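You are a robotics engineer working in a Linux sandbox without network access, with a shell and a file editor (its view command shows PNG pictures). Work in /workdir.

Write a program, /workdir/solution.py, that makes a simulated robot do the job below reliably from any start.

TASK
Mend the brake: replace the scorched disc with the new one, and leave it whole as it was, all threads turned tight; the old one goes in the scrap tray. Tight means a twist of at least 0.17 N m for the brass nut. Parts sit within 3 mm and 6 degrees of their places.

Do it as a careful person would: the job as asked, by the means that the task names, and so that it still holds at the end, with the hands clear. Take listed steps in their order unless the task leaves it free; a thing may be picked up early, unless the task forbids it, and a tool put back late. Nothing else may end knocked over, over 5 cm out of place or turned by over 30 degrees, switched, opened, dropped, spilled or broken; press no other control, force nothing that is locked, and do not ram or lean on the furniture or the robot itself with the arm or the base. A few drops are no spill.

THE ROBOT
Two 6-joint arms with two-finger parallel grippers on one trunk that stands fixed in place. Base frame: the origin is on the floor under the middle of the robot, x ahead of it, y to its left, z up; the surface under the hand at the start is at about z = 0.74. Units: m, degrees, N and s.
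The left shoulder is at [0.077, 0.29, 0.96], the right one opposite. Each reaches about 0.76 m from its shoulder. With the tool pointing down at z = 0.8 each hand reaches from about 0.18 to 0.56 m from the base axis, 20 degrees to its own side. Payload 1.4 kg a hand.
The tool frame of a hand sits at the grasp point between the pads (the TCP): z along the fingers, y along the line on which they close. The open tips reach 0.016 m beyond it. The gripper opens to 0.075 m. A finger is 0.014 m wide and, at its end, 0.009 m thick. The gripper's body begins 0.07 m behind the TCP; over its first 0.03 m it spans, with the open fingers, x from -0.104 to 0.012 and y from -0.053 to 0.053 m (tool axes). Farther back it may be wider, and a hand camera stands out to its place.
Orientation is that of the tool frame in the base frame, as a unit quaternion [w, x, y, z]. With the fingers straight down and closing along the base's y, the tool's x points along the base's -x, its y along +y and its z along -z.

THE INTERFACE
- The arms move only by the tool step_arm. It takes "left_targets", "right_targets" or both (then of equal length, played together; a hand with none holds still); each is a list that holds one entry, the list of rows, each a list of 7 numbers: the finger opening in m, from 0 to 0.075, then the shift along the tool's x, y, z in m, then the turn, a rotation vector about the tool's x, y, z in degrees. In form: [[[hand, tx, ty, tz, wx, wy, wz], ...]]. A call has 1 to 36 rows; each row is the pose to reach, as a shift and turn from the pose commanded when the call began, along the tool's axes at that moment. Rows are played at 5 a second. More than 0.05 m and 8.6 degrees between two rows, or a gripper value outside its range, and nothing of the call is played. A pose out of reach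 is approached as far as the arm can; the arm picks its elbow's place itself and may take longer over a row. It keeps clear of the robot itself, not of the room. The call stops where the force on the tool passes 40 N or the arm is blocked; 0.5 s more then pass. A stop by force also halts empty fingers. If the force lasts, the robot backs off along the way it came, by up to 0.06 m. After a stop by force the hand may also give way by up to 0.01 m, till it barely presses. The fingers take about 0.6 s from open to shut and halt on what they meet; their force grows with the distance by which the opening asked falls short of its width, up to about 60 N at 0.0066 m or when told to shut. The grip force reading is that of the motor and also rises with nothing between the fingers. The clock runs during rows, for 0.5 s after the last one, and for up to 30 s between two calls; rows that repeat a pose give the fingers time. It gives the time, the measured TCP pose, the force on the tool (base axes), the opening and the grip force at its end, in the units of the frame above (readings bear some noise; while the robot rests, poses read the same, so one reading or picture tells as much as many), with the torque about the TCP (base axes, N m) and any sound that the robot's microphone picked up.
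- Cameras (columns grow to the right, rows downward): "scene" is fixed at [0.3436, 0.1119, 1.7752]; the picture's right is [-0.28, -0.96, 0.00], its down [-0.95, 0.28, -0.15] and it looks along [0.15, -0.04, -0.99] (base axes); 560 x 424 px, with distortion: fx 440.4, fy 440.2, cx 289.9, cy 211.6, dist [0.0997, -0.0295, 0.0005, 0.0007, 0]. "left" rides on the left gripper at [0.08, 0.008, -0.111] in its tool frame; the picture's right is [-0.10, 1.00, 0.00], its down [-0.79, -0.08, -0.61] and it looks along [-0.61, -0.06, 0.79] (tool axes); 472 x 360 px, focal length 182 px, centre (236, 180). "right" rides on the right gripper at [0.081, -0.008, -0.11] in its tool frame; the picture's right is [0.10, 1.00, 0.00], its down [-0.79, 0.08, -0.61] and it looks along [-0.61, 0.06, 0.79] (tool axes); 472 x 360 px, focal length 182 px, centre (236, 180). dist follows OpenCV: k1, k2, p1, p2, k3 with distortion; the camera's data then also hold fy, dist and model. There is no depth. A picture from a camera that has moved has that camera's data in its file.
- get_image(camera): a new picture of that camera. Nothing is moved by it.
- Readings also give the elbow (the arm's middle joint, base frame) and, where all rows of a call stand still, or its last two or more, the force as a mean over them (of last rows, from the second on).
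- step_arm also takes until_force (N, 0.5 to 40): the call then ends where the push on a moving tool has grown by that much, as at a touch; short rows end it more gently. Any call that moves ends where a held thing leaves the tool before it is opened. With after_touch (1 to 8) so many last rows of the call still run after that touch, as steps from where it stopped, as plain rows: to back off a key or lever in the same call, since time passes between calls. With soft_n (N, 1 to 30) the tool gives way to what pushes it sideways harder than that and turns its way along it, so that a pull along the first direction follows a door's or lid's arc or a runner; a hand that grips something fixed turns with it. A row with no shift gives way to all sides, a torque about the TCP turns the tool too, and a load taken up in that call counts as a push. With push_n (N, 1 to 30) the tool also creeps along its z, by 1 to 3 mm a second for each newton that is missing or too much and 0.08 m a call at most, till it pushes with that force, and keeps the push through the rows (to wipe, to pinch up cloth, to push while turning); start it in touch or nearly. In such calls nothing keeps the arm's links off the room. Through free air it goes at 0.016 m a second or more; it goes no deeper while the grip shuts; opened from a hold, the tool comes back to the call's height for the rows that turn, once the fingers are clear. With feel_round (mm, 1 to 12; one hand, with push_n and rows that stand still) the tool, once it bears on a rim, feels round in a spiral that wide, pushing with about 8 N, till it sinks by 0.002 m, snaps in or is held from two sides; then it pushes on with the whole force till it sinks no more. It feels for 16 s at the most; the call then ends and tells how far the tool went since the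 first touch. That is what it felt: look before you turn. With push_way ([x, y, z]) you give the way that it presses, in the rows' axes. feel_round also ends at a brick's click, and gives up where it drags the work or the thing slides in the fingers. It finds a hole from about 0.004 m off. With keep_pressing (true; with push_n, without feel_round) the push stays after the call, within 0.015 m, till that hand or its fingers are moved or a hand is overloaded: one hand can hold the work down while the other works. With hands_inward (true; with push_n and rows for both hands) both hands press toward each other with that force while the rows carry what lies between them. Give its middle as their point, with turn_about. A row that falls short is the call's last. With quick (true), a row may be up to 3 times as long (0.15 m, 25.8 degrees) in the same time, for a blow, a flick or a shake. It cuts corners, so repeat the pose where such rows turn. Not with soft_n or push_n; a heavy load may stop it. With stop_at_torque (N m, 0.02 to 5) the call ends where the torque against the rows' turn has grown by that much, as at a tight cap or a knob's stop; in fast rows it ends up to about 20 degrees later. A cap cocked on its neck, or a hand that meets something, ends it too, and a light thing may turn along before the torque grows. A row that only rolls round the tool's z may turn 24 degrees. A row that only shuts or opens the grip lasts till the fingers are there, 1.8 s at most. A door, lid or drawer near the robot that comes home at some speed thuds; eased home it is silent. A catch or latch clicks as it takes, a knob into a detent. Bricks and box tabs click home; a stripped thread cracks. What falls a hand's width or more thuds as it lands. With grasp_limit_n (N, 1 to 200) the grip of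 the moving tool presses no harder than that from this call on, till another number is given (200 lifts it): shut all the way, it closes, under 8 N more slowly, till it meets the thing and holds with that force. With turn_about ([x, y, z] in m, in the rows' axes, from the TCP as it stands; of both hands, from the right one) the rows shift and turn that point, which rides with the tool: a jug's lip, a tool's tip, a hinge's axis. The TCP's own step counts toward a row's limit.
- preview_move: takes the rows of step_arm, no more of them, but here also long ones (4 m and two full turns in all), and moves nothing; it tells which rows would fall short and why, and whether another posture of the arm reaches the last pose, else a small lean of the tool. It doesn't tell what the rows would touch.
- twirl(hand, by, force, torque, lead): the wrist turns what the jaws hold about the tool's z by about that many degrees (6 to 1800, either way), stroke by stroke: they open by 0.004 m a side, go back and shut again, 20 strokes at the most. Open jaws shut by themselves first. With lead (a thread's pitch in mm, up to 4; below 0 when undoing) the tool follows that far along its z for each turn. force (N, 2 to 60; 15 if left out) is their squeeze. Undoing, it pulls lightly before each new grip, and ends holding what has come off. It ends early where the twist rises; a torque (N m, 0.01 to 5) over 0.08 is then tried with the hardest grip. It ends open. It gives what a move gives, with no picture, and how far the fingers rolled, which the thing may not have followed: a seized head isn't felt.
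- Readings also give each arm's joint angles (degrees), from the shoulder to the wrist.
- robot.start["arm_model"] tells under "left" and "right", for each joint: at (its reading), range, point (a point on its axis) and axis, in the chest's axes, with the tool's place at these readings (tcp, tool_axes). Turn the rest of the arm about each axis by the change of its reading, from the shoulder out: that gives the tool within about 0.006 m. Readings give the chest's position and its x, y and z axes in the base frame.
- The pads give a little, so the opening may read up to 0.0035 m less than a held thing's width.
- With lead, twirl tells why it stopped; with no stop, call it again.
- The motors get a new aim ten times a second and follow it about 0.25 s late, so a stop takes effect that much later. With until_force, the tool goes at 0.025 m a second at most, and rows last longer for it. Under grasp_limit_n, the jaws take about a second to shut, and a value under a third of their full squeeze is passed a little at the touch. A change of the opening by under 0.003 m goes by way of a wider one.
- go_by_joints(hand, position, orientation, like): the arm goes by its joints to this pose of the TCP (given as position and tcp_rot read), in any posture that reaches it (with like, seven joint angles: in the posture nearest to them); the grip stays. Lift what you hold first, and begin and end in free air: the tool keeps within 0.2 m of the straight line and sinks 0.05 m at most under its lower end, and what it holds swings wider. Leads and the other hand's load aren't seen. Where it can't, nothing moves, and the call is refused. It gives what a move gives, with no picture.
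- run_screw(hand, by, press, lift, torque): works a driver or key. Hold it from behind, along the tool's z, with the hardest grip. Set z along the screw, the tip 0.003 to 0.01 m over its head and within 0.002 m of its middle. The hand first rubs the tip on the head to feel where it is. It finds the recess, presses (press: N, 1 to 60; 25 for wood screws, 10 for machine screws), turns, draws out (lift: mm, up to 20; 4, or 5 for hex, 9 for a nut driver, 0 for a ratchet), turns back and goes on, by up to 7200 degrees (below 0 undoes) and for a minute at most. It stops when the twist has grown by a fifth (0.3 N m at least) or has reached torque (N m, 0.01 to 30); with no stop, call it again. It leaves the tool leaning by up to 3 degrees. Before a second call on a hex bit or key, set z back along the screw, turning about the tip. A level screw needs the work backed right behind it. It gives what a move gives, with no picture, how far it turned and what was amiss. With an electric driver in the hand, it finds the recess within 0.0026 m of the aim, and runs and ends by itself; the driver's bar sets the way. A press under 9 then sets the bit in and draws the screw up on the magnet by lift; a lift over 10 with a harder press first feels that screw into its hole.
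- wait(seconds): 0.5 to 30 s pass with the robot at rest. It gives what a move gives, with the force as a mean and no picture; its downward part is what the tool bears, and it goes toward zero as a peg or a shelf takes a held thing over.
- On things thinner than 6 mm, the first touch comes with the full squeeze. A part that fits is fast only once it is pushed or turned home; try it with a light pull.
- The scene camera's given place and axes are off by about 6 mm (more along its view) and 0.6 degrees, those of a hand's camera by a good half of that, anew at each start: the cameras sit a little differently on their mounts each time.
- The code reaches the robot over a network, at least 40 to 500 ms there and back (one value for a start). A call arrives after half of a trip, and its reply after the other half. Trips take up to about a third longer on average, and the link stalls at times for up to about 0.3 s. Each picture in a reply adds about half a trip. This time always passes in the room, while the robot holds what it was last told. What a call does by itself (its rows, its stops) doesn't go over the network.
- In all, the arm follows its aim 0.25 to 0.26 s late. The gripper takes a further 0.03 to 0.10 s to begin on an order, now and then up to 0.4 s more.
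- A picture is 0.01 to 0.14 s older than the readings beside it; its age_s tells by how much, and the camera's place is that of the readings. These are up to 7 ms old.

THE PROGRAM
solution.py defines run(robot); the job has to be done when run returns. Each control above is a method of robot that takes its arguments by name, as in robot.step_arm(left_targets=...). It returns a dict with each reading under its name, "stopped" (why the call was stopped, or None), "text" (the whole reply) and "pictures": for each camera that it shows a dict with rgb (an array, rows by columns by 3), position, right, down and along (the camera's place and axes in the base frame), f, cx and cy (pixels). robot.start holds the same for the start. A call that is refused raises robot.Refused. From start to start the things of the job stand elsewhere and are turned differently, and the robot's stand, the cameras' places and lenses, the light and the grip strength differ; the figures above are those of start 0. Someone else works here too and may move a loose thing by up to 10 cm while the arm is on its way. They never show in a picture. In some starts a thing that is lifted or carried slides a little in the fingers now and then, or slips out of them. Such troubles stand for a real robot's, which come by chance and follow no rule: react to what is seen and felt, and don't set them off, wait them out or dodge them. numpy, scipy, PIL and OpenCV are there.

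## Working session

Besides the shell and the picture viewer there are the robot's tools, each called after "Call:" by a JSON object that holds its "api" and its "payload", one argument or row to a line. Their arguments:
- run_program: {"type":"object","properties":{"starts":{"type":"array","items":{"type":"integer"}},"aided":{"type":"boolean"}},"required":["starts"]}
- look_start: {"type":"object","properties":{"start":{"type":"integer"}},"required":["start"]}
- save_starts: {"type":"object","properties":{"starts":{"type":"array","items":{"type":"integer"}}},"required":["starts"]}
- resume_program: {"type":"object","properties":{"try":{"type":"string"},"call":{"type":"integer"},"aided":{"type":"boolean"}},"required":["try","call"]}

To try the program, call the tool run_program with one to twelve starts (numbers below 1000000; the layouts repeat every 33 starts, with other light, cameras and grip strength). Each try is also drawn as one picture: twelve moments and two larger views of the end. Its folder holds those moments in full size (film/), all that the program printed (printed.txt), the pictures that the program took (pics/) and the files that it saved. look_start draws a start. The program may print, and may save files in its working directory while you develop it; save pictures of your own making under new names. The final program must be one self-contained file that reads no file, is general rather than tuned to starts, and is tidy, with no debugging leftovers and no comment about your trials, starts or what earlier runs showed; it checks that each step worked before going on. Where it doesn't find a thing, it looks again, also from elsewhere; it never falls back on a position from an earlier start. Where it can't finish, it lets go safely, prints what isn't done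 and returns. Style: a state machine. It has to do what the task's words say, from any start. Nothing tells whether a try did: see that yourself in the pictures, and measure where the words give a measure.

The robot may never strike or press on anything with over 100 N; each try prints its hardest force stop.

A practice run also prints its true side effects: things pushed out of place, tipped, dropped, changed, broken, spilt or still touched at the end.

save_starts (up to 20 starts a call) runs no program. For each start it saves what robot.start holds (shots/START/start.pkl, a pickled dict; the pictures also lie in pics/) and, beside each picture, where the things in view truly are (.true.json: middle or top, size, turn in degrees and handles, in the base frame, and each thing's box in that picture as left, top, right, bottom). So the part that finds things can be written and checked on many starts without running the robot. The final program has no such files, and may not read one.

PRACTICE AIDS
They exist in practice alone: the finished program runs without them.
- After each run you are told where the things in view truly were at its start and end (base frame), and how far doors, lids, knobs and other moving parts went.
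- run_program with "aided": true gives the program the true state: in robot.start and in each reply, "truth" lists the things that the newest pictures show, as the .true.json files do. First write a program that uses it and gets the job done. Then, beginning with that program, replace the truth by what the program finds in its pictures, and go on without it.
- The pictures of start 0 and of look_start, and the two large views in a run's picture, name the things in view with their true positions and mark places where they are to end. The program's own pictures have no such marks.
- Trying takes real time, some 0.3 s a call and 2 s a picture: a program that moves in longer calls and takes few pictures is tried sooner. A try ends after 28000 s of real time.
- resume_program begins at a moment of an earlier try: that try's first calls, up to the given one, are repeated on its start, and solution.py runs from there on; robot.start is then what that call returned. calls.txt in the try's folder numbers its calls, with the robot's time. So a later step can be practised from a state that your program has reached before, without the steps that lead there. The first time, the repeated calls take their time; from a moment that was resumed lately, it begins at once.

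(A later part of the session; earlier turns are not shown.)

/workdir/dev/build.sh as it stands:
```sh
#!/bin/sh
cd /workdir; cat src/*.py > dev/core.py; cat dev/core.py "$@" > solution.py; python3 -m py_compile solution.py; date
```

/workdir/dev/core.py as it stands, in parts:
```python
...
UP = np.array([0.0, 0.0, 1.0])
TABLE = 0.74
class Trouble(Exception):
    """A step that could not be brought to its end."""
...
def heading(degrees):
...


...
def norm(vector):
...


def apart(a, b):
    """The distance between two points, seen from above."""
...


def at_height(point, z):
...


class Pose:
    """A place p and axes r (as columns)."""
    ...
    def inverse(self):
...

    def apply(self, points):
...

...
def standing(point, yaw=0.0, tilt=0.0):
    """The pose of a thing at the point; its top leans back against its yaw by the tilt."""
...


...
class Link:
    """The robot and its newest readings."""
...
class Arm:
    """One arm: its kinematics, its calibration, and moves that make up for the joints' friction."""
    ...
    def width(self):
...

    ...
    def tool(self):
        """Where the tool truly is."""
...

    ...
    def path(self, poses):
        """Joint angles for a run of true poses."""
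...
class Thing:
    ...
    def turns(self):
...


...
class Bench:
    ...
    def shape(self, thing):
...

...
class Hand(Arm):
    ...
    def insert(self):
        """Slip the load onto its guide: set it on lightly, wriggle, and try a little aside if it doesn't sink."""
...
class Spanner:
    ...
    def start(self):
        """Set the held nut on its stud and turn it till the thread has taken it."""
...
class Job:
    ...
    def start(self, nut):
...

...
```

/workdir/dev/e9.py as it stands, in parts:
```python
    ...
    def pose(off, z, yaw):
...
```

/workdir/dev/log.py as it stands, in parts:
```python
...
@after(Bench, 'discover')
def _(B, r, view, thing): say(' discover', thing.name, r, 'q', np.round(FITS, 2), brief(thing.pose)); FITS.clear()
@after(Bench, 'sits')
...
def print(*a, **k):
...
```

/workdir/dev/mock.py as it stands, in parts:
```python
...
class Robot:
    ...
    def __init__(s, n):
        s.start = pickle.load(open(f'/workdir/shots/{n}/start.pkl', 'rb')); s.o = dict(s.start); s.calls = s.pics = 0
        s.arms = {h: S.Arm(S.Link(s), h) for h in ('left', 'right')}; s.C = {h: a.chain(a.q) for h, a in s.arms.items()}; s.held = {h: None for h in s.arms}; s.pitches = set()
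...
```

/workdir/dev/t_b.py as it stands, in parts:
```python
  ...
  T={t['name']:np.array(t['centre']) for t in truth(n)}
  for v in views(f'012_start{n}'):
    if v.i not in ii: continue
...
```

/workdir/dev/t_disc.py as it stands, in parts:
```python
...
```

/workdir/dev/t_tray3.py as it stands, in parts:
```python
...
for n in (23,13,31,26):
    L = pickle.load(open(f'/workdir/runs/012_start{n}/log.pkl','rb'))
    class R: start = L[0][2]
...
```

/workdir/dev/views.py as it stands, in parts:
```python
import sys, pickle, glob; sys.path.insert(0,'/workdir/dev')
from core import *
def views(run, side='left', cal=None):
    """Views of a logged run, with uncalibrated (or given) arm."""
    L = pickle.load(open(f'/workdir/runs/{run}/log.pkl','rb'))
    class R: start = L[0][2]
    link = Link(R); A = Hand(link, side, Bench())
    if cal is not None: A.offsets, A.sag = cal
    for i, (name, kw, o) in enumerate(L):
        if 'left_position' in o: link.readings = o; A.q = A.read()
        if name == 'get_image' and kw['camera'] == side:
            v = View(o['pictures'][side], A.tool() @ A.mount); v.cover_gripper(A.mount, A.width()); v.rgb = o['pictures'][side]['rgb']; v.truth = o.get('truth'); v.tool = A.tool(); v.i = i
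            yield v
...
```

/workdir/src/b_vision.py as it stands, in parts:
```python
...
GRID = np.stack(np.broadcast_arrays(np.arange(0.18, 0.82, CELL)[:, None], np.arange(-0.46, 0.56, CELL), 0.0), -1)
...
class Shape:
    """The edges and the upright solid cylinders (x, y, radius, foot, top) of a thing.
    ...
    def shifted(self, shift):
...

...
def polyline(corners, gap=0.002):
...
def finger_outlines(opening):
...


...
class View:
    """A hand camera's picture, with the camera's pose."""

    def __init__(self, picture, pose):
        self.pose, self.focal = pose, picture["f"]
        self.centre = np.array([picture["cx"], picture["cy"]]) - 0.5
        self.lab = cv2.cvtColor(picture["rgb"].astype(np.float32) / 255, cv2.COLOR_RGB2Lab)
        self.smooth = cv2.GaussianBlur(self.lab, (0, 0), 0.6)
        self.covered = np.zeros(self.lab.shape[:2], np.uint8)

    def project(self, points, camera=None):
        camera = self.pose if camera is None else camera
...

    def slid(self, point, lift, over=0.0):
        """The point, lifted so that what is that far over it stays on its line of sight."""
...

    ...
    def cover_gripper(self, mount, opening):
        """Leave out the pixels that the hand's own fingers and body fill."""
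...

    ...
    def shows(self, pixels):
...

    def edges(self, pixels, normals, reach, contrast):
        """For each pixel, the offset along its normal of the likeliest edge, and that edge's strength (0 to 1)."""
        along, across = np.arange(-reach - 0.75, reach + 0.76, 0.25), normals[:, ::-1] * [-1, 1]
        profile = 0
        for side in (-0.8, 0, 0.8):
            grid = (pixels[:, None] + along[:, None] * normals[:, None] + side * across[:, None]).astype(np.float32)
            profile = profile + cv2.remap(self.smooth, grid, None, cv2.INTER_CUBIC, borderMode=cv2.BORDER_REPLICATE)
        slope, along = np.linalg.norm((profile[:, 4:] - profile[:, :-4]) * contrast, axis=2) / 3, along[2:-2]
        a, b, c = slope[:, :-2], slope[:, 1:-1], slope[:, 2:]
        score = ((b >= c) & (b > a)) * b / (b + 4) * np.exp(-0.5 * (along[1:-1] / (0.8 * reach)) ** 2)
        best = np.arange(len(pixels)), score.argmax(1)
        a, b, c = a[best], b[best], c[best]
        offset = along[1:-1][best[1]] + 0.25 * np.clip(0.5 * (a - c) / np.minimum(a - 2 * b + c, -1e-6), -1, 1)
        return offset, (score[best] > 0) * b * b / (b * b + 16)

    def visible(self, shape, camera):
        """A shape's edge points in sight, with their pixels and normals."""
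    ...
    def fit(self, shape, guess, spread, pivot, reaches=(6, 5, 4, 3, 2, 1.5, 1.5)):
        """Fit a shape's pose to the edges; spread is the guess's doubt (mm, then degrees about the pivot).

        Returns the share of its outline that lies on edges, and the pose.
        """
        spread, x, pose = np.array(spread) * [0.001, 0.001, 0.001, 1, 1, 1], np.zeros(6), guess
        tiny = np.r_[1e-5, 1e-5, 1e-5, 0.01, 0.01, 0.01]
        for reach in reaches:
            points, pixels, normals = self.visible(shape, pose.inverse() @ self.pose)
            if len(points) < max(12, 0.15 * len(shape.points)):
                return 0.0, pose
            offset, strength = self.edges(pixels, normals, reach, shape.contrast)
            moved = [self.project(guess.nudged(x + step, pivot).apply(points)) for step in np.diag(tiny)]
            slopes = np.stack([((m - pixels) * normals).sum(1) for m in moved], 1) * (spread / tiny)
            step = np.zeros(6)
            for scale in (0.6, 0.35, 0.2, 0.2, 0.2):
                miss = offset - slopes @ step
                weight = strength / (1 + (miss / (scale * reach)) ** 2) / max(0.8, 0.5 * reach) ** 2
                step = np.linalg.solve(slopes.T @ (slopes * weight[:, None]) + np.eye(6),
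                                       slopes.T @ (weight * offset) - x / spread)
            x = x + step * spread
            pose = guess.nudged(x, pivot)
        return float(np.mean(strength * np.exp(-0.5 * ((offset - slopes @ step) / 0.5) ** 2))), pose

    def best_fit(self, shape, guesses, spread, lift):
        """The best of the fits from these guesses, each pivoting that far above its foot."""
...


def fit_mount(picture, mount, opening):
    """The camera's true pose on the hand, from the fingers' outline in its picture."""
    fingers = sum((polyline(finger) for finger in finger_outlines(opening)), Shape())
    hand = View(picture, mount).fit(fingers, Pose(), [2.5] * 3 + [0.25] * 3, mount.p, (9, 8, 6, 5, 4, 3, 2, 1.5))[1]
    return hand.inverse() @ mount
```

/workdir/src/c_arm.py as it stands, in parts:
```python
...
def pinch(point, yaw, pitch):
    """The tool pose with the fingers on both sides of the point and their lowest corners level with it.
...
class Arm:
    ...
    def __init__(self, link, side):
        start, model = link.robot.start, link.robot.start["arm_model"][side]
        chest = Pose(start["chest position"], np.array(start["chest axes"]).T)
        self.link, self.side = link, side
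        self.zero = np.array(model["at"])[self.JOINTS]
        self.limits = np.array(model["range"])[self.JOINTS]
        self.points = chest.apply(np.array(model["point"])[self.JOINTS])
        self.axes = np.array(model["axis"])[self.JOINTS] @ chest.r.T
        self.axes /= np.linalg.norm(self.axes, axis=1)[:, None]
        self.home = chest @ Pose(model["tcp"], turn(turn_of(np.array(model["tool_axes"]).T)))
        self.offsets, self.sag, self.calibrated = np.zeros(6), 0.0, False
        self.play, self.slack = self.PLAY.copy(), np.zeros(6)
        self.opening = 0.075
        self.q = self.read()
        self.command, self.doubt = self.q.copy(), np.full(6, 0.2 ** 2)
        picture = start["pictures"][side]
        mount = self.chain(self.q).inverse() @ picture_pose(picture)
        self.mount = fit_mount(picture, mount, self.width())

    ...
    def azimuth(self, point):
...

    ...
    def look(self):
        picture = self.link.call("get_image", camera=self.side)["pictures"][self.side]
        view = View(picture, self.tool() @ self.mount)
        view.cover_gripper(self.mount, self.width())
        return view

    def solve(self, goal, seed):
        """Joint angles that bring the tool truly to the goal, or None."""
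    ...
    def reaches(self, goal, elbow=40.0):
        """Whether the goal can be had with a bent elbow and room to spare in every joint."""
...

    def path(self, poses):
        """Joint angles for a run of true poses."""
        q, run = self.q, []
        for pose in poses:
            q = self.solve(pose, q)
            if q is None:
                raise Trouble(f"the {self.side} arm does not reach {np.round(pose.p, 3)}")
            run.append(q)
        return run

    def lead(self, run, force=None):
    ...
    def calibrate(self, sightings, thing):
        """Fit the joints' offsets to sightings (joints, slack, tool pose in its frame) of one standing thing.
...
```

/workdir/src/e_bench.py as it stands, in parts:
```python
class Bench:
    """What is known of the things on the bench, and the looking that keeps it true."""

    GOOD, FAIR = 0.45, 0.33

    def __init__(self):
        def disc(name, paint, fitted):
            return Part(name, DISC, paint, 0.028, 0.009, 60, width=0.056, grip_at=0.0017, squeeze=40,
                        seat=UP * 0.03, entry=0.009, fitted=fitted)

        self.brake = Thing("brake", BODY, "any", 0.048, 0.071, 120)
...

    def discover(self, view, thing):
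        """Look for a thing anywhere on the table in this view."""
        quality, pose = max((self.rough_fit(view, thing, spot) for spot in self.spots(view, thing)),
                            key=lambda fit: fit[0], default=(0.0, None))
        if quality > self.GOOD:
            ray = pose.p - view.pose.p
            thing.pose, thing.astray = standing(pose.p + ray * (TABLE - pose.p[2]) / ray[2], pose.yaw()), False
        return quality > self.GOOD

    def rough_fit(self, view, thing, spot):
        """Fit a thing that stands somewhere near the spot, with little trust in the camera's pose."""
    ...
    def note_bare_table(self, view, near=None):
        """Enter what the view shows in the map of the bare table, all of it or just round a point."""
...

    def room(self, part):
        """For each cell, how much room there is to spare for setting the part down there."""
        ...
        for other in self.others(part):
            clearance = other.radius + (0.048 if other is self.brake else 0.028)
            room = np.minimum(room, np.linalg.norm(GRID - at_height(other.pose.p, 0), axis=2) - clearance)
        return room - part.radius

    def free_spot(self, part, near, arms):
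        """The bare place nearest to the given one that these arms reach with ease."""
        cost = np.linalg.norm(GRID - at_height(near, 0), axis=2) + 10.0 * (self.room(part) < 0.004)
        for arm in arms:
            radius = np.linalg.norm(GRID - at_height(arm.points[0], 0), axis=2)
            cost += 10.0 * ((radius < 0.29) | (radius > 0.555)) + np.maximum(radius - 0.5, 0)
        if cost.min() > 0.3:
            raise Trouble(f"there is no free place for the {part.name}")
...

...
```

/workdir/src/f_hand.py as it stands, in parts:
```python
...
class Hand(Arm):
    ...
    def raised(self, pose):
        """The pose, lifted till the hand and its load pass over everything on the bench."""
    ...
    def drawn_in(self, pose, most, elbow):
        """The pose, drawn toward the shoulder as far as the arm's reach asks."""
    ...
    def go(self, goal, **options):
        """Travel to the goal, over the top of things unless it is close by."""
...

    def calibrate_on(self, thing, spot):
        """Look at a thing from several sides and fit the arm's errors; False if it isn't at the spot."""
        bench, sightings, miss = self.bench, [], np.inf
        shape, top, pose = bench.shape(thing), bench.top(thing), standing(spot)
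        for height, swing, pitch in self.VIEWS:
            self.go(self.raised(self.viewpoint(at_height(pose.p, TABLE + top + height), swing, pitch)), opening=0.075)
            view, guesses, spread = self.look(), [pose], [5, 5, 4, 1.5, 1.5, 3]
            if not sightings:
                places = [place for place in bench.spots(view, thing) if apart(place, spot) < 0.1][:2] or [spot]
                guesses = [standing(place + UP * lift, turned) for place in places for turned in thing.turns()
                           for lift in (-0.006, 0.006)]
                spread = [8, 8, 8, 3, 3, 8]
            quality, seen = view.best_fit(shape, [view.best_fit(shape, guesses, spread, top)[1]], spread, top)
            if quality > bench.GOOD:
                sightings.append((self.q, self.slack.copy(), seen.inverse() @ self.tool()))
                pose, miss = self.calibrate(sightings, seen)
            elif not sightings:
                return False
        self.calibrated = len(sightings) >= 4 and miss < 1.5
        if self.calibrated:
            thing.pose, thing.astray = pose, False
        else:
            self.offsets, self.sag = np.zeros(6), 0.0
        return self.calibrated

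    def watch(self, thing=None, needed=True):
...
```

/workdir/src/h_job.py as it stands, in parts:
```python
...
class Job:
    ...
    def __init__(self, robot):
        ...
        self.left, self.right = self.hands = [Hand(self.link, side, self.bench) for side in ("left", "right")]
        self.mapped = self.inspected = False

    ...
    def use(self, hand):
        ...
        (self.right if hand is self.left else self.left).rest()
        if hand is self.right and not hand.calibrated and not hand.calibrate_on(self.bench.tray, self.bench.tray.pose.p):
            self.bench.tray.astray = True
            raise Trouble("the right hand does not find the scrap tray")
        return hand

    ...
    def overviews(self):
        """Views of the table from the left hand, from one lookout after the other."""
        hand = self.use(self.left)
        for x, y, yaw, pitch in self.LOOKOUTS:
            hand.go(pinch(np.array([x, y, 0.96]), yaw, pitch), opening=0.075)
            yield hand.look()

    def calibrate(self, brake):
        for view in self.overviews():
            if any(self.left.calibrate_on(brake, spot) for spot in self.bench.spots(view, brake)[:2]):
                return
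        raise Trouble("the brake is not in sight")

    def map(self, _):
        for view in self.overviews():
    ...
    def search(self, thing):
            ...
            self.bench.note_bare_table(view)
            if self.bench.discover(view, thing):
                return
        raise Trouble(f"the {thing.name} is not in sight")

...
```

View /workdir/pics/a.png

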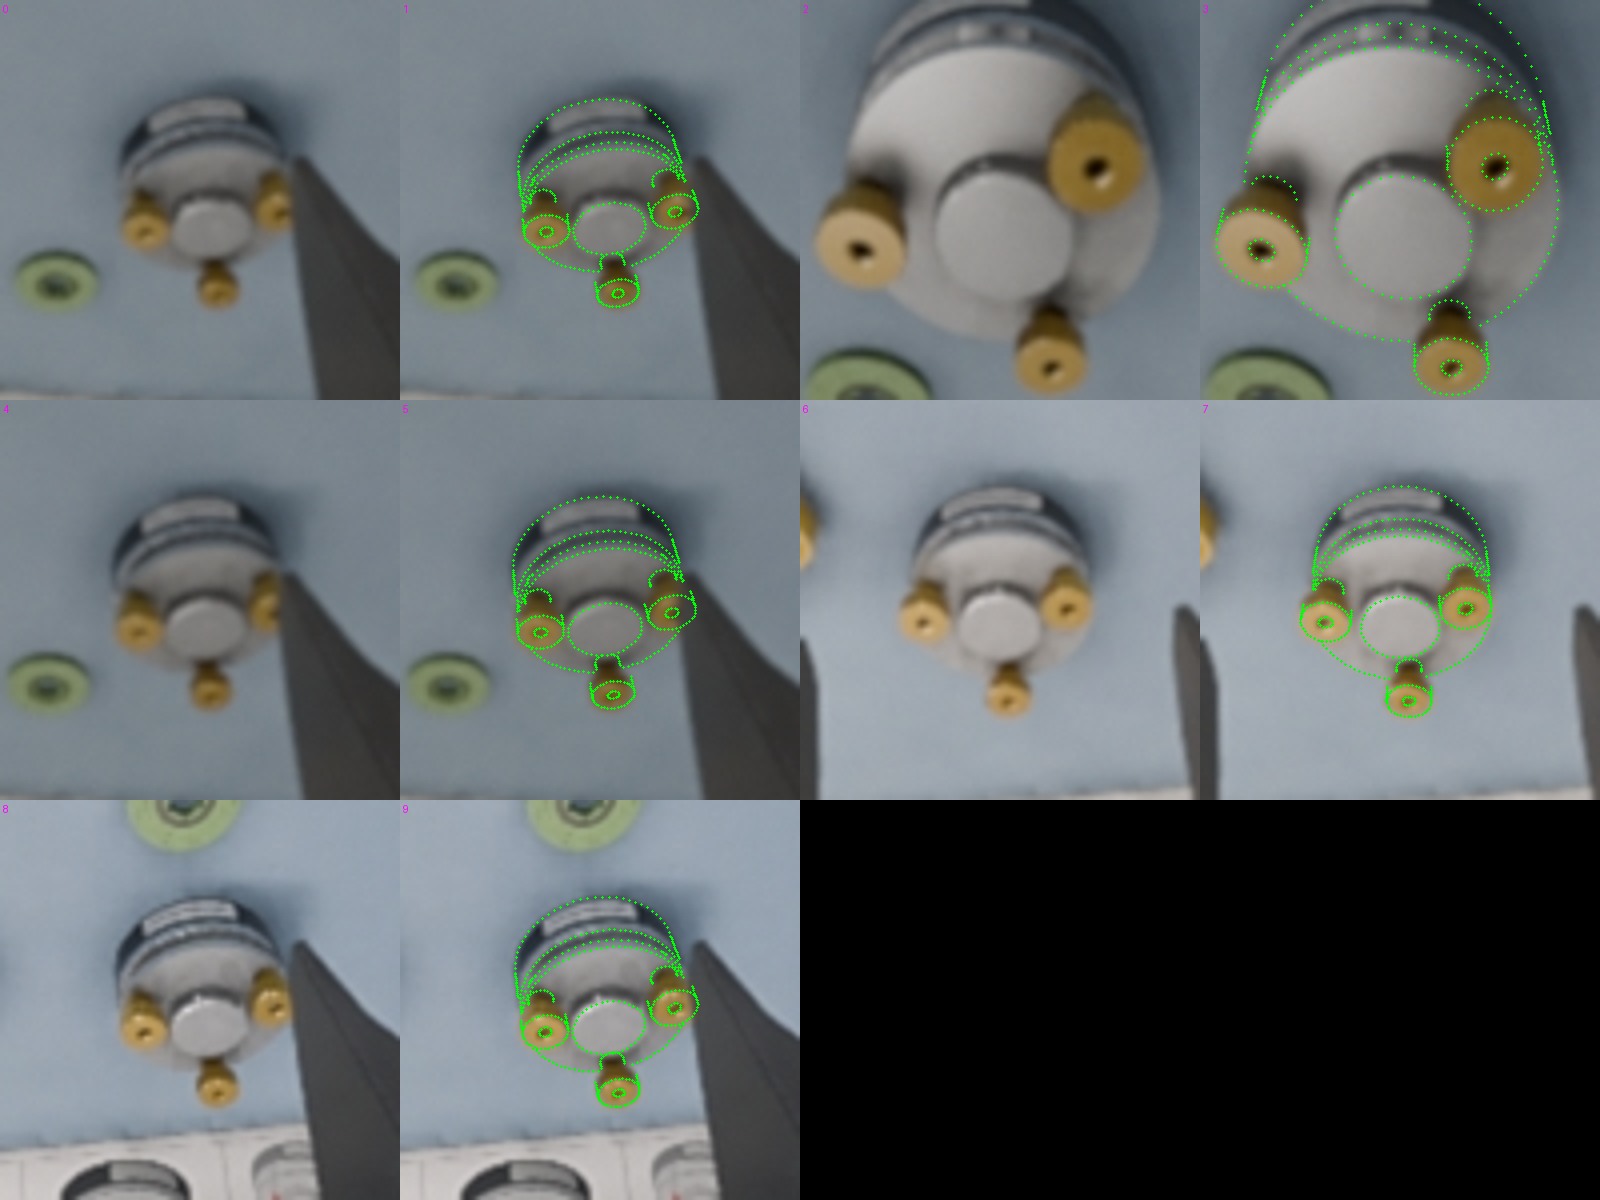

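```bash
cd /workdir && export OMP_NUM_THREADS=1 && cat > dev/t_gain.py <<'EOF'
import sys, time; sys.path.insert(0,'/workdir/dev')
from views import *
def slope(v,mount,opening):
    fingers = sum((polyline(f[:8]) for f in finger_outlines(opening)), Shape())
    w=View.__new__(View); w.__dict__.update(v.__dict__); w.covered=0*v.covered
    pts,pix,nor=w.visible(fingers,mount)
    s=w.edges(pix,nor,2,np.array([1,0,0]))[1]; s=np.clip(s,0,.9999)
    return np.median(np.sqrt(16*s/(1-s)))
def noise(v):
    g=np.linalg.norm(np.array(np.gradient(v.smooth*np.float32([1,1.5,1.5]),axis=(0,1))),axis=(0,3))
    return np.percentile(g[v.covered==0],20)
out=[]
for n in range(33):
    s=pickle.load(open(f'shots/{n}/start.pkl','rb'))
    class R: start=s
    r=[]
    for side in ('left','right'):
        A=Arm(Link(R),side); v=View(s['pictures'][side],A.tool()@A.mount); v.cover_gripper(A.mount,A.width())
        r.append('%.1f/%.2f'%(slope(v,A.mount,A.width()),noise(v)))
    out.append('%d: '%n+' '.join(r))
print(' | '.join(out))
for n in (16,6,23,31):
    L=pickle.load(open(f'runs/012_start{n}/log.pkl','rb'))
    class R: start=L[0][2]
    A=Arm(Link(R),'left')
    print(n,['%.1f'%slope(v,A.mount,.075) for v in list(views(f'012_start{n}'))[:12]])
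EOF
python3 dev/t_gain.py
```

```text
0: 15.6/0.36 16.9/0.38 | 1: 21.5/0.39 13.6/0.40 | 2: 25.8/0.39 18.4/0.40 | 3: 18.7/0.38 22.6/0.40 | 4: 17.9/0.39 18.6/0.40 | 5: 20.1/0.37 16.8/0.40 | 6: 14.4/0.37 16.5/0.38 | 7: 22.5/0.37 26.1/0.41 | 8: 25.8/0.40 17.0/0.38 | 9: 21.5/0.36 27.9/0.40 | 10: 26.3/0.40 24.3/0.41 | 11: 16.8/0.37 17.3/0.38 | 12: 23.6/0.36 20.7/0.38 | 13: 16.8/0.39 22.7/0.43 | 14: 19.6/0.38 21.7/0.39 | 15: 24.5/0.37 16.0/0.38 | 16: 12.1/0.37 16.4/0.40 | 17: 17.2/0.37 18.9/0.39 | 18: 22.1/0.39 25.1/0.41 | 19: 25.4/0.39 30.7/0.40 | 20: 15.3/0.36 12.6/0.38 | 21: 24.8/0.38 22.5/0.40 | 22: 17.6/0.35 22.9/0.37 | 23: 24.3/0.39 20.6/0.40 | 24: 18.6/0.36 14.4/0.38 | 25: 19.0/0.38 21.0/0.42 | 26: 16.3/0.37 19.1/0.39 | 27: 22.0/0.37 21.1/0.40 | 28: 22.2/0.38 18.7/0.38 | 29: 17.5/0.37 24.7/0.42 | 30: 13.7/0.35 18.0/0.38 | 31: 22.8/0.37 19.8/0.39 | 32: 16.5/0.40 26.4/0.42
16 ['12.4', '13.8', '13.0', '14.2', '12.5', '14.9', '14.5', '14.9', '15.2', '14.8', '13.1', '11.4']
6 ['15.2', '15.1', '15.3', '14.7']
23 ['25.6', '26.6', '29.1', '31.8', '29.9', '28.7', '27.5', '27.3', '24.4', '28.7', '23.3', '24.4']
31 ['25.7', '28.1', '28.1', '31.9', '24.9', '27.5', '24.8', '20.7', '27.8', '22.8', '25.5', '28.3']
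```

```bash
cd /workdir && export OMP_NUM_THREADS=1 && python3 - <<'EOF'
import sys; sys.path.insert(0,'/workdir/dev'); from sub import sub
sub('b_vision.py',
('''    """A hand camera's picture, with the camera's pose."""

    def __init__(self, picture, pose):''','''    """A hand camera's picture, with the camera's pose and a gain that evens out dull and crisp cameras."""

    def __init__(self, picture, pose, gain=1.0):'''),
("self.smooth = cv2.GaussianBlur(self.lab, (0, 0), 0.6)","self.smooth = cv2.GaussianBlur(self.lab, (0, 0), 0.6) * np.float32(gain)"),
("and that edge's strength (0 to 1).","and that edge's steepness."),
("return offset, (score[best] > 0) * b * b / (b * b + 16)","return offset, (score[best] > 0) * b"),
("offset, strength = self.edges(pixels, normals, reach, shape.contrast)","offset, steepness = self.edges(pixels, normals, reach, shape.contrast)\n            strength = steepness ** 2 / (steepness ** 2 + 16)"),
('''def fit_mount(picture, mount, opening):
    """The camera's true pose on the hand, from the fingers' outline in its picture."""
    fingers = sum((polyline(finger) for finger in finger_outlines(opening)), Shape())
    hand = View(picture, mount).fit(fingers, Pose(), [2.5] * 3 + [0.25] * 3, mount.p, (9, 8, 6, 5, 4, 3, 2, 1.5))[1]
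    return hand.inverse() @ mount''','''def fit_camera(picture, mount, opening):
    """The camera's true pose on the hand and its gain, from the fingers' outline in its picture."""
    view, fingers = View(picture, mount), finger_outlines(opening)
    hand = view.fit(polyline(fingers[0]) + polyline(fingers[1]), Pose(), [2.5] * 3 + [0.25] * 3, mount.p,
                    (9, 8, 6, 5, 4, 3, 2, 1.5))[1]
    mount = hand.inverse() @ mount
    _, pixels, normals = view.visible(polyline(fingers[0][:8]) + polyline(fingers[1][:8]), mount)
    return mount, 22 / np.clip(np.median(view.edges(pixels, normals, 2, (1, 0, 0))[1]), 11, 27)'''))
sub('c_arm.py',("self.mount = fit_mount(picture","self.mount, self.gain = fit_camera(picture"),("View(picture, self.tool() @ self.mount)","View(picture, self.tool() @ self.mount, self.gain)"))
EOF
sed -i 's/A.tool() @ A.mount);/A.tool() @ A.mount, A.gain);/' dev/views.py
dev/build.sh && (python3 dev/t_disc.py 6 24 16 29 13 > /tmp/a.txt & python3 dev/t_disc.py 15 31 17 5 26 > /tmp/b.txt; wait; cat /tmp/a.txt /tmp/b.txt | cut -d'|' -f1,2)
```

```text
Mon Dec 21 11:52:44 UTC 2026
6 3 | brak 0.19 0.24 *0.56(13,7,z-11,t2) 0.16 0.12 
24 3 | brak *0.63(5,4,z-3,t3) 0.00 0.19 0.06 0.17 
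16 3 | brak *0.48(25,8,z-21,t1) 0.22 0.06 0.20 0.09 
16 36 | brak *0.35(44,40,z13,t2) 0.19 0.22 0.05 0.00 
16 42 | brak 0.30 0.09 0.24 0.14 0.00 
16 48 | brak *0.48(21,5,z-14,t2) 0.23 0.36 0.20 0.11 
29 3 | brak *0.61(13,7,z-5,t3) 0.00 0.25 0.09 0.15 
29 9 | brak *0.34(21,22,z-19,t2) 0.33 0.22 0.20 0.17 
29 15 | brak *0.27(48,18,z-19,t2) 0.26 0.00 0.11 0.25 
29 21 | brak *0.62(34,15,z-12,t4) 0.25 0.18 0.32 0.12 
13 3 | brak 0.24 *0.57(6,5,z-9,t2) 0.05 0.09 0.22 
13 23 | brak 0.26 *0.58(29,13,z-6,t3) 0.22 0.03 0.12 
13 25 | brak 0.25 0.13 *0.00(42,29,z0,t2) 0.17 
13 27 | brak *0.60(17,6,z-12,t2) 0.23 0.26 0.12 0.29 
15 3 | brak *0.66(18,15,z0,t3) 0.20 0.22 0.05 0.14 
15 9 | brak *0.64(19,16,z1,t3) 0.21 0.30 0.09 0.04 
15 15 | brak *0.65(8,13,z0,t4) 0.33 0.33 0.17 0.17 
31 3 | brak 0.36 *0.69(6,8,z-1,t2) 0.11 0.24 0.17 
31 21 | brak *0.37(23,13,z-16,t4) 0.00 0.22 0.11 0.02 
31 23 | brak *0.56(19,7,z-14,t2) 0.25 0.06 0.09 0.14 
31 25 | brak *0.69(6,10,z-2,t2) 0.24 0.14 0.24 0.10 
17 3 | brak 0.25 *0.66(14,4,z-10,t2) 0.25 0.31 0.10 
5 3 | brak *0.58(13,4,z-3,t2) 0.26 0.22 0.22 0.26 
26 3 | brak *0.62(5,15,z-4,t3) 0.26 0.17 0.14 0.22 
26 9 | brak *0.31(13,6,z-5,t4) 0.15 0.17 0.04 0.04 
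26 15 | brak *0.66(22,14,z-14,t2) 0.29 0.00 0.15 0.06 
26 55 | brak *0.42(10,16,z-18,t5) 0.26 0.25 0.21 0.14 
```

```bash
cd /workdir && export OMP_NUM_THREADS=1 && python3 - <<'EOF'
import sys; sys.path.insert(0,'/workdir/dev'); from sub import sub
sub('e_bench.py',
("GOOD, FAIR = 0.45, 0.33","GOOD, FAIR = 0.43, 0.33"),
('''    def discover(self, view, thing):
        """Look for a thing anywhere on the table in this view."""
        quality, pose = max((self.rough_fit(view, thing, spot) for spot in self.spots(view, thing)),
                            key=lambda fit: fit[0], default=(0.0, None))
        if quality > self.GOOD:
            ray = pose.p - view.pose.p
            thing.pose, thing.astray = standing(pose.p + ray * (TABLE - pose.p[2]) / ray[2], pose.yaw()), False
        return quality > self.GOOD
''','''    def discover(self, views, thing):
        """Look for a thing anywhere on the table, and take its place from the view that shows it best."""
        best, shape = self.GOOD, self.shape(thing)
        for view in views:
            for spot in self.spots(view, thing):
                quality, pose = self.rough_fit(view, thing, spot)
                quality *= min(1.0, 0.3 + view.shows(view.project(pose.apply(shape.points))).mean())
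                if quality > best:
                    best, thing.astray = quality, False
                    thing.pose = standing(view.slid(pose.p, TABLE - pose.p[2], self.top(thing) / 2), pose.yaw())
        return best > self.GOOD
'''),
('''            clearance = other.radius + (0.048 if other is self.brake else 0.028)
''','''            clearance = other.radius + (0.03 if other is self.brake else 0.014)
'''),
('''        cost = np.linalg.norm(GRID - at_height(near, 0), axis=2) + 10.0 * (self.room(part) < 0.004)
''','''        room = self.room(part)
        cost = np.linalg.norm(GRID - at_height(near, 0), axis=2) + 10.0 * (room < 0) + 4 * np.maximum(0.018 - room, 0)
'''),
("if cost.min() > 0.3:","if cost.min() > 0.4:"))
sub('c_arm.py',
('''        """Joint angles for a run of true poses."""
        q, run = self.q, []
        for pose in poses:
            q = self.solve(pose, q)
            if q is None:
                raise Trouble(f"the {self.side} arm does not reach {np.round(pose.p, 3)}")
            run.append(q)
        return run
''','''        """Joint angles for a run of true poses; those on the way are drawn in if they lie out of reach."""
        run = [self.q]
        for pose in poses:
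            backs = [0] if pose is poses[-1] else np.arange(0, 0.04, 0.005)
            tries = (self.solve(pose.shifted(-back * heading(self.azimuth(pose.p))), run[-1]) for back in backs)
            run.append(next((q for q in tries if q is not None), None))
            if run[-1] is None:
                raise Trouble(f"the {self.side} arm does not reach {np.round(pose.p, 3)}")
        return run[1:]
'''))
sub('f_hand.py',
('''    def calibrate_on(self, thing, spot):
        """Look at a thing from several sides and fit the arm's errors; False if it isn't at the spot."""
        bench, sightings, miss = self.bench, [], np.inf
        shape, top, pose = bench.shape(thing), bench.top(thing), standing(spot)
        for height, swing, pitch in self.VIEWS:
            self.go(self.raised(self.viewpoint(at_height(pose.p, TABLE + top + height), swing, pitch)), opening=0.075)
            view, guesses, spread = self.look(), [pose], [5, 5, 4, 1.5, 1.5, 3]
            if not sightings:
                places = [place for place in bench.spots(view, thing) if apart(place, spot) < 0.1][:2] or [spot]
                guesses = [standing(place + UP * lift, turned) for place in places for turned in thing.turns()
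                           for lift in (-0.006, 0.006)]
                spread = [8, 8, 8, 3, 3, 8]
            quality, seen = view.best_fit(shape, [view.best_fit(shape, guesses, spread, top)[1]], spread, top)
            if quality > bench.GOOD:
                sightings.append((self.q, self.slack.copy(), seen.inverse() @ self.tool()))
                pose, miss = self.calibrate(sightings, seen)
            elif not sightings:
                return False
        self.calibrated = len(sightings) >= 4 and miss < 1.5
        if self.calibrated:
            thing.pose, thing.astray = pose, False
        else:
            self.offsets, self.sag = np.zeros(6), 0.0
        return self.calibrated
''','''    def calibrate_on(self, thing):
        """Look at a thing from several sides and fit the arm's errors."""
        bench, sightings, miss, pose = self.bench, [], np.inf, thing.pose
        shape, top, spread = bench.shape(thing), bench.top(thing), [5, 5, 4, 1.5, 1.5, 3]
        thing.astray, self.offsets, self.sag = True, np.zeros(6), 0.0
        for height, swing, pitch in self.VIEWS:
            viewpoint = self.raised(self.viewpoint(at_height(pose.p, TABLE + top + height), swing, pitch))
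            if not self.reaches(viewpoint, 30):
                continue
            self.go(viewpoint, opening=0.075)
            view, guesses = self.look(), [pose]
            if not sightings:
                spots = [spot for spot in bench.spots(view, thing) if apart(spot, pose.p) < 0.13][:2]
                guesses = [bench.rough_fit(view, thing, spot)[1] for spot in [pose.p] + spots]
            quality, seen = view.best_fit(shape, [view.best_fit(shape, guesses, spread, top)[1]], spread, top)
            if quality > bench.GOOD:
                sightings.append((self.q, self.slack.copy(), seen.inverse() @ self.tool()))
                pose, miss = self.calibrate(sightings, seen)
            elif not sightings:
                break
        if len(sightings) < 4 or miss > 1.6:
            raise Trouble(f"the {self.side} hand does not get a steady sight of the {thing.name}")
        thing.pose, thing.astray, self.calibrated = pose, False, True
'''))
sub('h_job.py',
('''        if hand is self.right and not hand.calibrated and not hand.calibrate_on(self.bench.tray, self.bench.tray.pose.p):
            self.bench.tray.astray = True
            raise Trouble("the right hand does not find the scrap tray")
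''','''        if hand is self.right and not hand.calibrated:
            hand.calibrate_on(self.bench.tray)
'''),
('''        for view in self.overviews():
            if any(self.left.calibrate_on(brake, spot) for spot in self.bench.spots(view, brake)[:2]):
                return
        raise Trouble("the brake is not in sight")
''','''        if not any(self.bench.discover([view], brake) for view in self.overviews()):
            raise Trouble("the brake is not in sight")
        self.left.calibrate_on(brake)
'''),
('''        for view in self.overviews():
            self.bench.note_bare_table(view)
            for thing in self.bench.things:
                if thing.astray:
                    self.bench.discover(view, thing)
''','''        views = list(self.overviews())
        for view in views:
            self.bench.note_bare_table(view)
        for thing in self.bench.things:
            if thing.astray:
                self.bench.discover(views, thing)
'''),
("if self.bench.discover(view, thing):\n                return\n        raise Trouble(f","if self.bench.discover([view], thing):\n                return\n        raise Trouble(f"),
('''        for x, y, yaw, pitch in self.LOOKOUTS:
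            hand.go(pinch(np.array([x, y, 0.96]), yaw, pitch), opening=0.075)
''','''        self.rounds += 1
        for x, y, yaw, pitch in self.LOOKOUTS:
            aside = 0.0 if self.rounds < 3 else np.sin(2.4 * self.rounds)
            hand.go(hand.drawn_in(pinch(np.array([x, y + 0.03 * aside, 0.96]), yaw - 20 * aside, pitch), 0.1, 40),
                    opening=0.075)
'''),
("self.mapped = self.inspected = False","self.mapped, self.inspected, self.rounds = False, False, 0"))
EOF
dev/build.sh; cat dev/mock.py
```

```text
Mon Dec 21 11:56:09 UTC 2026
"""Offline logic check: ideal arms with friction, ideal vision, simple contacts."""
import sys, os, pickle, importlib.util, numpy as np, time
sys.path.insert(0, '/workdir/dev'); from lay import truth
spec = importlib.util.spec_from_file_location('sol', os.environ.get('SOL', '/workdir/solution.py')); os.makedirs('/tmp/mock', exist_ok=True); os.chdir('/tmp/mock')
S = importlib.util.module_from_spec(spec); sys.modules['sol'] = S; spec.loader.exec_module(S)
from sol import UP, TABLE, Pose, standing, apart, wrap, norm
rng = np.random.default_rng(0)
class W: pass
class Obj:
    def __init__(s, name, shape, paint, pose, width=0, height=0, sym=0): s.__dict__.update(locals()); s.rise = None
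def world(n):
    T = {t['name']: t for t in truth(n)}
    P = lambda name, dy: standing(S.at_height(np.array(T[name]['centre']), TABLE), T[name]['yaw'] + dy)
    B = P('brake body', 90); at = lambda p: B @ Pose(p)
    W.brake, W.tray = Obj('brake', None, 'grey', B, sym=120), Obj('tray', S.TRAY, 'yellow', P('scrap tray', 0), sym=90)
    W.parts = [Obj('new', S.DISC, 'green', P('new disc', 90), .056, .009, 60), Obj('old', S.DISC, 'brown', at(UP * .03), .056, .009, 60),
               Obj('collar', S.COLLAR, 'red', at(UP * .039), .026, .01), Obj('plate', S.PLATE, 'grey', at(UP * .039), .04, .018, 120)]
    for st in S.STUDS: o = Obj('nut', S.NUT, 'yellow', at(st + UP * .045), .024, .026); o.rise = 0; W.parts.append(o)
    W.all = [W.brake, W.tray] + W.parts
def fit(self, shape, guess, spread, pivot, reaches=None):
    if not shape.solids: return .6, guess
    c = [o for o in W.all if o.shape is shape] or [W.brake]; o = min(c, key=lambda o: norm(o.pose.p - guess.p))
    d = wrap(o.pose.yaw() - guess.yaw(), o.sym) if o.sym else 0
    if norm(o.pose.p - guess.p) > .015 or abs(d) > 12: return .2, guess
    return .6, standing(o.pose.p + rng.normal(size=3) * .0002, guess.yaw() + d)
def spots(self, paint, radius, height):
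    out = []
    for o in W.all:
        u = self.project(o.pose.p); r = {'tray': .051, 'brake': .041, 'plate': .04}.get(o.name, o.width * .425)
        if o.paint == paint and abs(r - radius) < .004 and o.pose.p[2] < .75 and 20 < u[0] < 450 and 10 < u[1] < 300: out.append(S.at_height(o.pose.p + rng.normal(size=3) * .003, TABLE))
    return out
def bare(self, view, near=None):
    G = S.GRID; b = W.brake.pose.p; m = (G[..., 0] > b[0] - .15) & (G[..., 0] < b[0] + .2) & (G[..., 1] < b[1] + .38)
    for o in W.all:
        if o.pose.p[2] < .75: m &= np.hypot(G[..., 0] - o.pose.p[0], G[..., 1] - o.pose.p[1]) > {'tray': .07, 'brake': .06, 'plate': .047}.get(o.name, o.width / 2)
    self.bare = m
S.save = S.checkpoint = lambda *a: None
S.View.fit, S.View.spots, S.Bench.note_bare_table = fit, spots, bare
def support(o):
    p = o.pose.p
    if apart(p, W.brake.pose.p) < .06: return TABLE + {'new': .03, 'old': .03, 'collar': .039, 'plate': .039, 'nut': .051}[o.name]
    return TABLE + (.004 if apart(p, W.tray.pose.p) < .05 else 0)
def push(a, z):
    q = a.q.copy()
    for _ in range(4):
        T, J = a.chain(q, True); d = J[2] / a.STIFFNESS; q = q + d * (z - T.p[2]) / (J[2] @ d)
    return q
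class Robot:
    class Refused(Exception): pass
    def __init__(s, n):
        s.start = pickle.load(open(f'/workdir/shots/{n}/start.pkl', 'rb')); s.o = dict(s.start); s.calls = s.pics = 0
        s.arms = {h: S.Arm(S.Link(s), h) for h in ('left', 'right')}; s.C = {h: a.chain(a.q) for h, a in s.arms.items()}; s.held = {h: None for h in s.arms}; s.pitches = set()
    def step_arm(s, **kw):
        o = dict(s.o); o['text'] = ''; o['stopped'] = None; s.calls += 1
        for h, a in s.arms.items():
            if h + '_targets' not in kw: continue
            rows = np.array(kw[h + '_targets'][0]); assert len(rows) <= 36; C = s.C[h]; last = C; k = 3 if kw.get('quick') else 1; F = 0
            for r in rows:
                P = C @ Pose(r[1:4], S.turn(r[4:])); d = last.step_to(P); assert norm(d[:3]) < .05 * k and norm(d[3:]) < 8.6 * k and 0 <= r[0] <= .075; last = P
                T0 = a.chain(a.q); tip = T0.apply(S.FINGERTIP)
                if r[0] > .01: s.held[h] = None
                elif not s.held[h]:
                    c = [x for x in W.parts if apart(x.pose.p, tip) < .008 and -.001 < tip[2] - x.pose.p[2] < x.height]
                    if c: x = max(c, key=lambda x: x.pose.p[2]); s.held[h] = x, T0.inverse() @ x.pose; s.pitches.add((h[0], x.name, round(180 - T0.tilt())))
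                    else: print('   MISSED GRIP', tip)
                qc = a.solve(P, a.command); assert qc is not None, P.p
                a.command = qc; a.q = np.clip(a.q, qc - a.FRICTION, qc + a.FRICTION); T = a.chain(a.q); F = 0
                if s.held[h]:
                    x, rel = s.held[h]; x.pose = T @ rel; dy = wrap(T.yaw() - T0.yaw())
                    if x.name == 'nut' and x.rise is None and dy < -2 and apart(x.pose.p, W.brake.pose.p) < .06 and x.pose.p[2] < .7915: x.rise = .006
                    if x.rise is not None:
                        x.rise += dy / 360e3
                        if x.rise < 0: x.rise = 0; o['stopped'] = 'torque' if 'stop_at_torque' in kw else None; assert o['stopped'] or dy > -2
                        if x.rise > .006: x.rise = None
                    dz = max(0, support(x) - x.pose.p[2]) if x.rise is None else TABLE + .045 + x.rise - x.pose.p[2]
                    if dz: F = dz * 700 - 3; a.q = push(a, T.p[2] + dz); x.pose = a.chain(a.q) @ rel
                    if x.rise is not None: x.pose = W.brake.pose @ Pose(min(S.STUDS, key=lambda st: apart(W.brake.pose.apply(st), x.pose.p)) + UP * (.045 + x.rise))
                    if x.name == 'collar' and F > 8: o['text'] = 'heard: click'
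                if o['stopped']: last = a.chain(a.q); a.command = a.q; break
            s.C[h] = last; q = np.zeros(7); q[a.JOINTS] = a.q
            o[h + '_joint angles'] = list(q); o[h + '_position'] = list(a.chain(a.q).p); o[h + '_opening'] = s.held[h][0].width - .0015 if s.held[h] else rows[-1][0]; o['clock'] = round(o['clock'] + .7 + .2 * len(rows), 1)
            o[h + '_wrist_force'] = [0, 0, F]; o[h + '_moment'] = [0, 0, .3 if o['stopped'] else 0]
        s.o = o; return o
    def get_image(s, camera): s.pics += 1; return {'text': '', 'pictures': s.start['pictures']}
for n in map(int, sys.argv[1:]):
    world(n); t = time.time(); R = Robot(n); print('start', n, end=' '); S.run(R)
    print('   clock', R.o['clock'], 'calls', R.calls, 'pics', R.pics, 'cpu %.0f' % (time.time() - t), sorted(R.pitches), flush=True)
```

```bash
cd /workdir && export OMP_NUM_THREADS=1 && sed -i "s/'grey'/'any'/g; s/'brown'/'any'/g" dev/mock.py && sed -i "s/def _(B, r, view, thing): say(' discover', thing.name, r, 'q', np.round(FITS, 2), brief(thing.pose))/def _(B, r, view, thing): say(' discover', thing.name, r, 'q %.2f' % max(FITS + [0]), brief(thing.pose))/" dev/log.py && dev/build.sh && (python3 dev/mock.py 6 23 > /tmp/a.txt 2>&1 & python3 dev/mock.py 24 0 > /tmp/b.txt 2>&1; wait; cat /tmp/a.txt /tmp/b.txt | cut -c1-400)
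```

```text
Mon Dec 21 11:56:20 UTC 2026
start 6 The brake is mended.
   clock 1305.7 calls 431 pics 174 cpu 59 [('l', 'collar', 24), ('l', 'new', 24), ('l', 'nut', 12), ('l', 'nut', 16), ('l', 'old', 24), ('l', 'plate', 24), ('r', 'new', 28)]
start 23 The brake is mended.
   clock 1540.4 calls 486 pics 192 cpu 58 [('l', 'collar', 24), ('l', 'new', 24), ('l', 'nut', 12), ('l', 'nut', 20), ('l', 'nut', 32), ('l', 'old', 24), ('l', 'plate', 24), ('r', 'old', 24)]
start 24 The brake is mended.
   clock 1314.0 calls 434 pics 178 cpu 63 [('l', 'collar', 24), ('l', 'new', 24), ('l', 'new', 48), ('l', 'nut', 12), ('l', 'nut', 16), ('l', 'old', 24), ('l', 'plate', 24), ('r', 'old', 32)]
start 0 The brake is mended.
   clock 1301.6 calls 430 pics 173 cpu 53 [('l', 'collar', 24), ('l', 'new', 24), ('l', 'nut', 12), ('l', 'nut', 16), ('l', 'old', 24), ('l', 'plate', 24), ('r', 'old', 24)]
```

```bash
cd /workdir && dev/build.sh dev/log.py && df -h . | tail -1
```

```text
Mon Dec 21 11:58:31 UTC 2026
/dev/vda        252G  2.3G   79G   3% /
```

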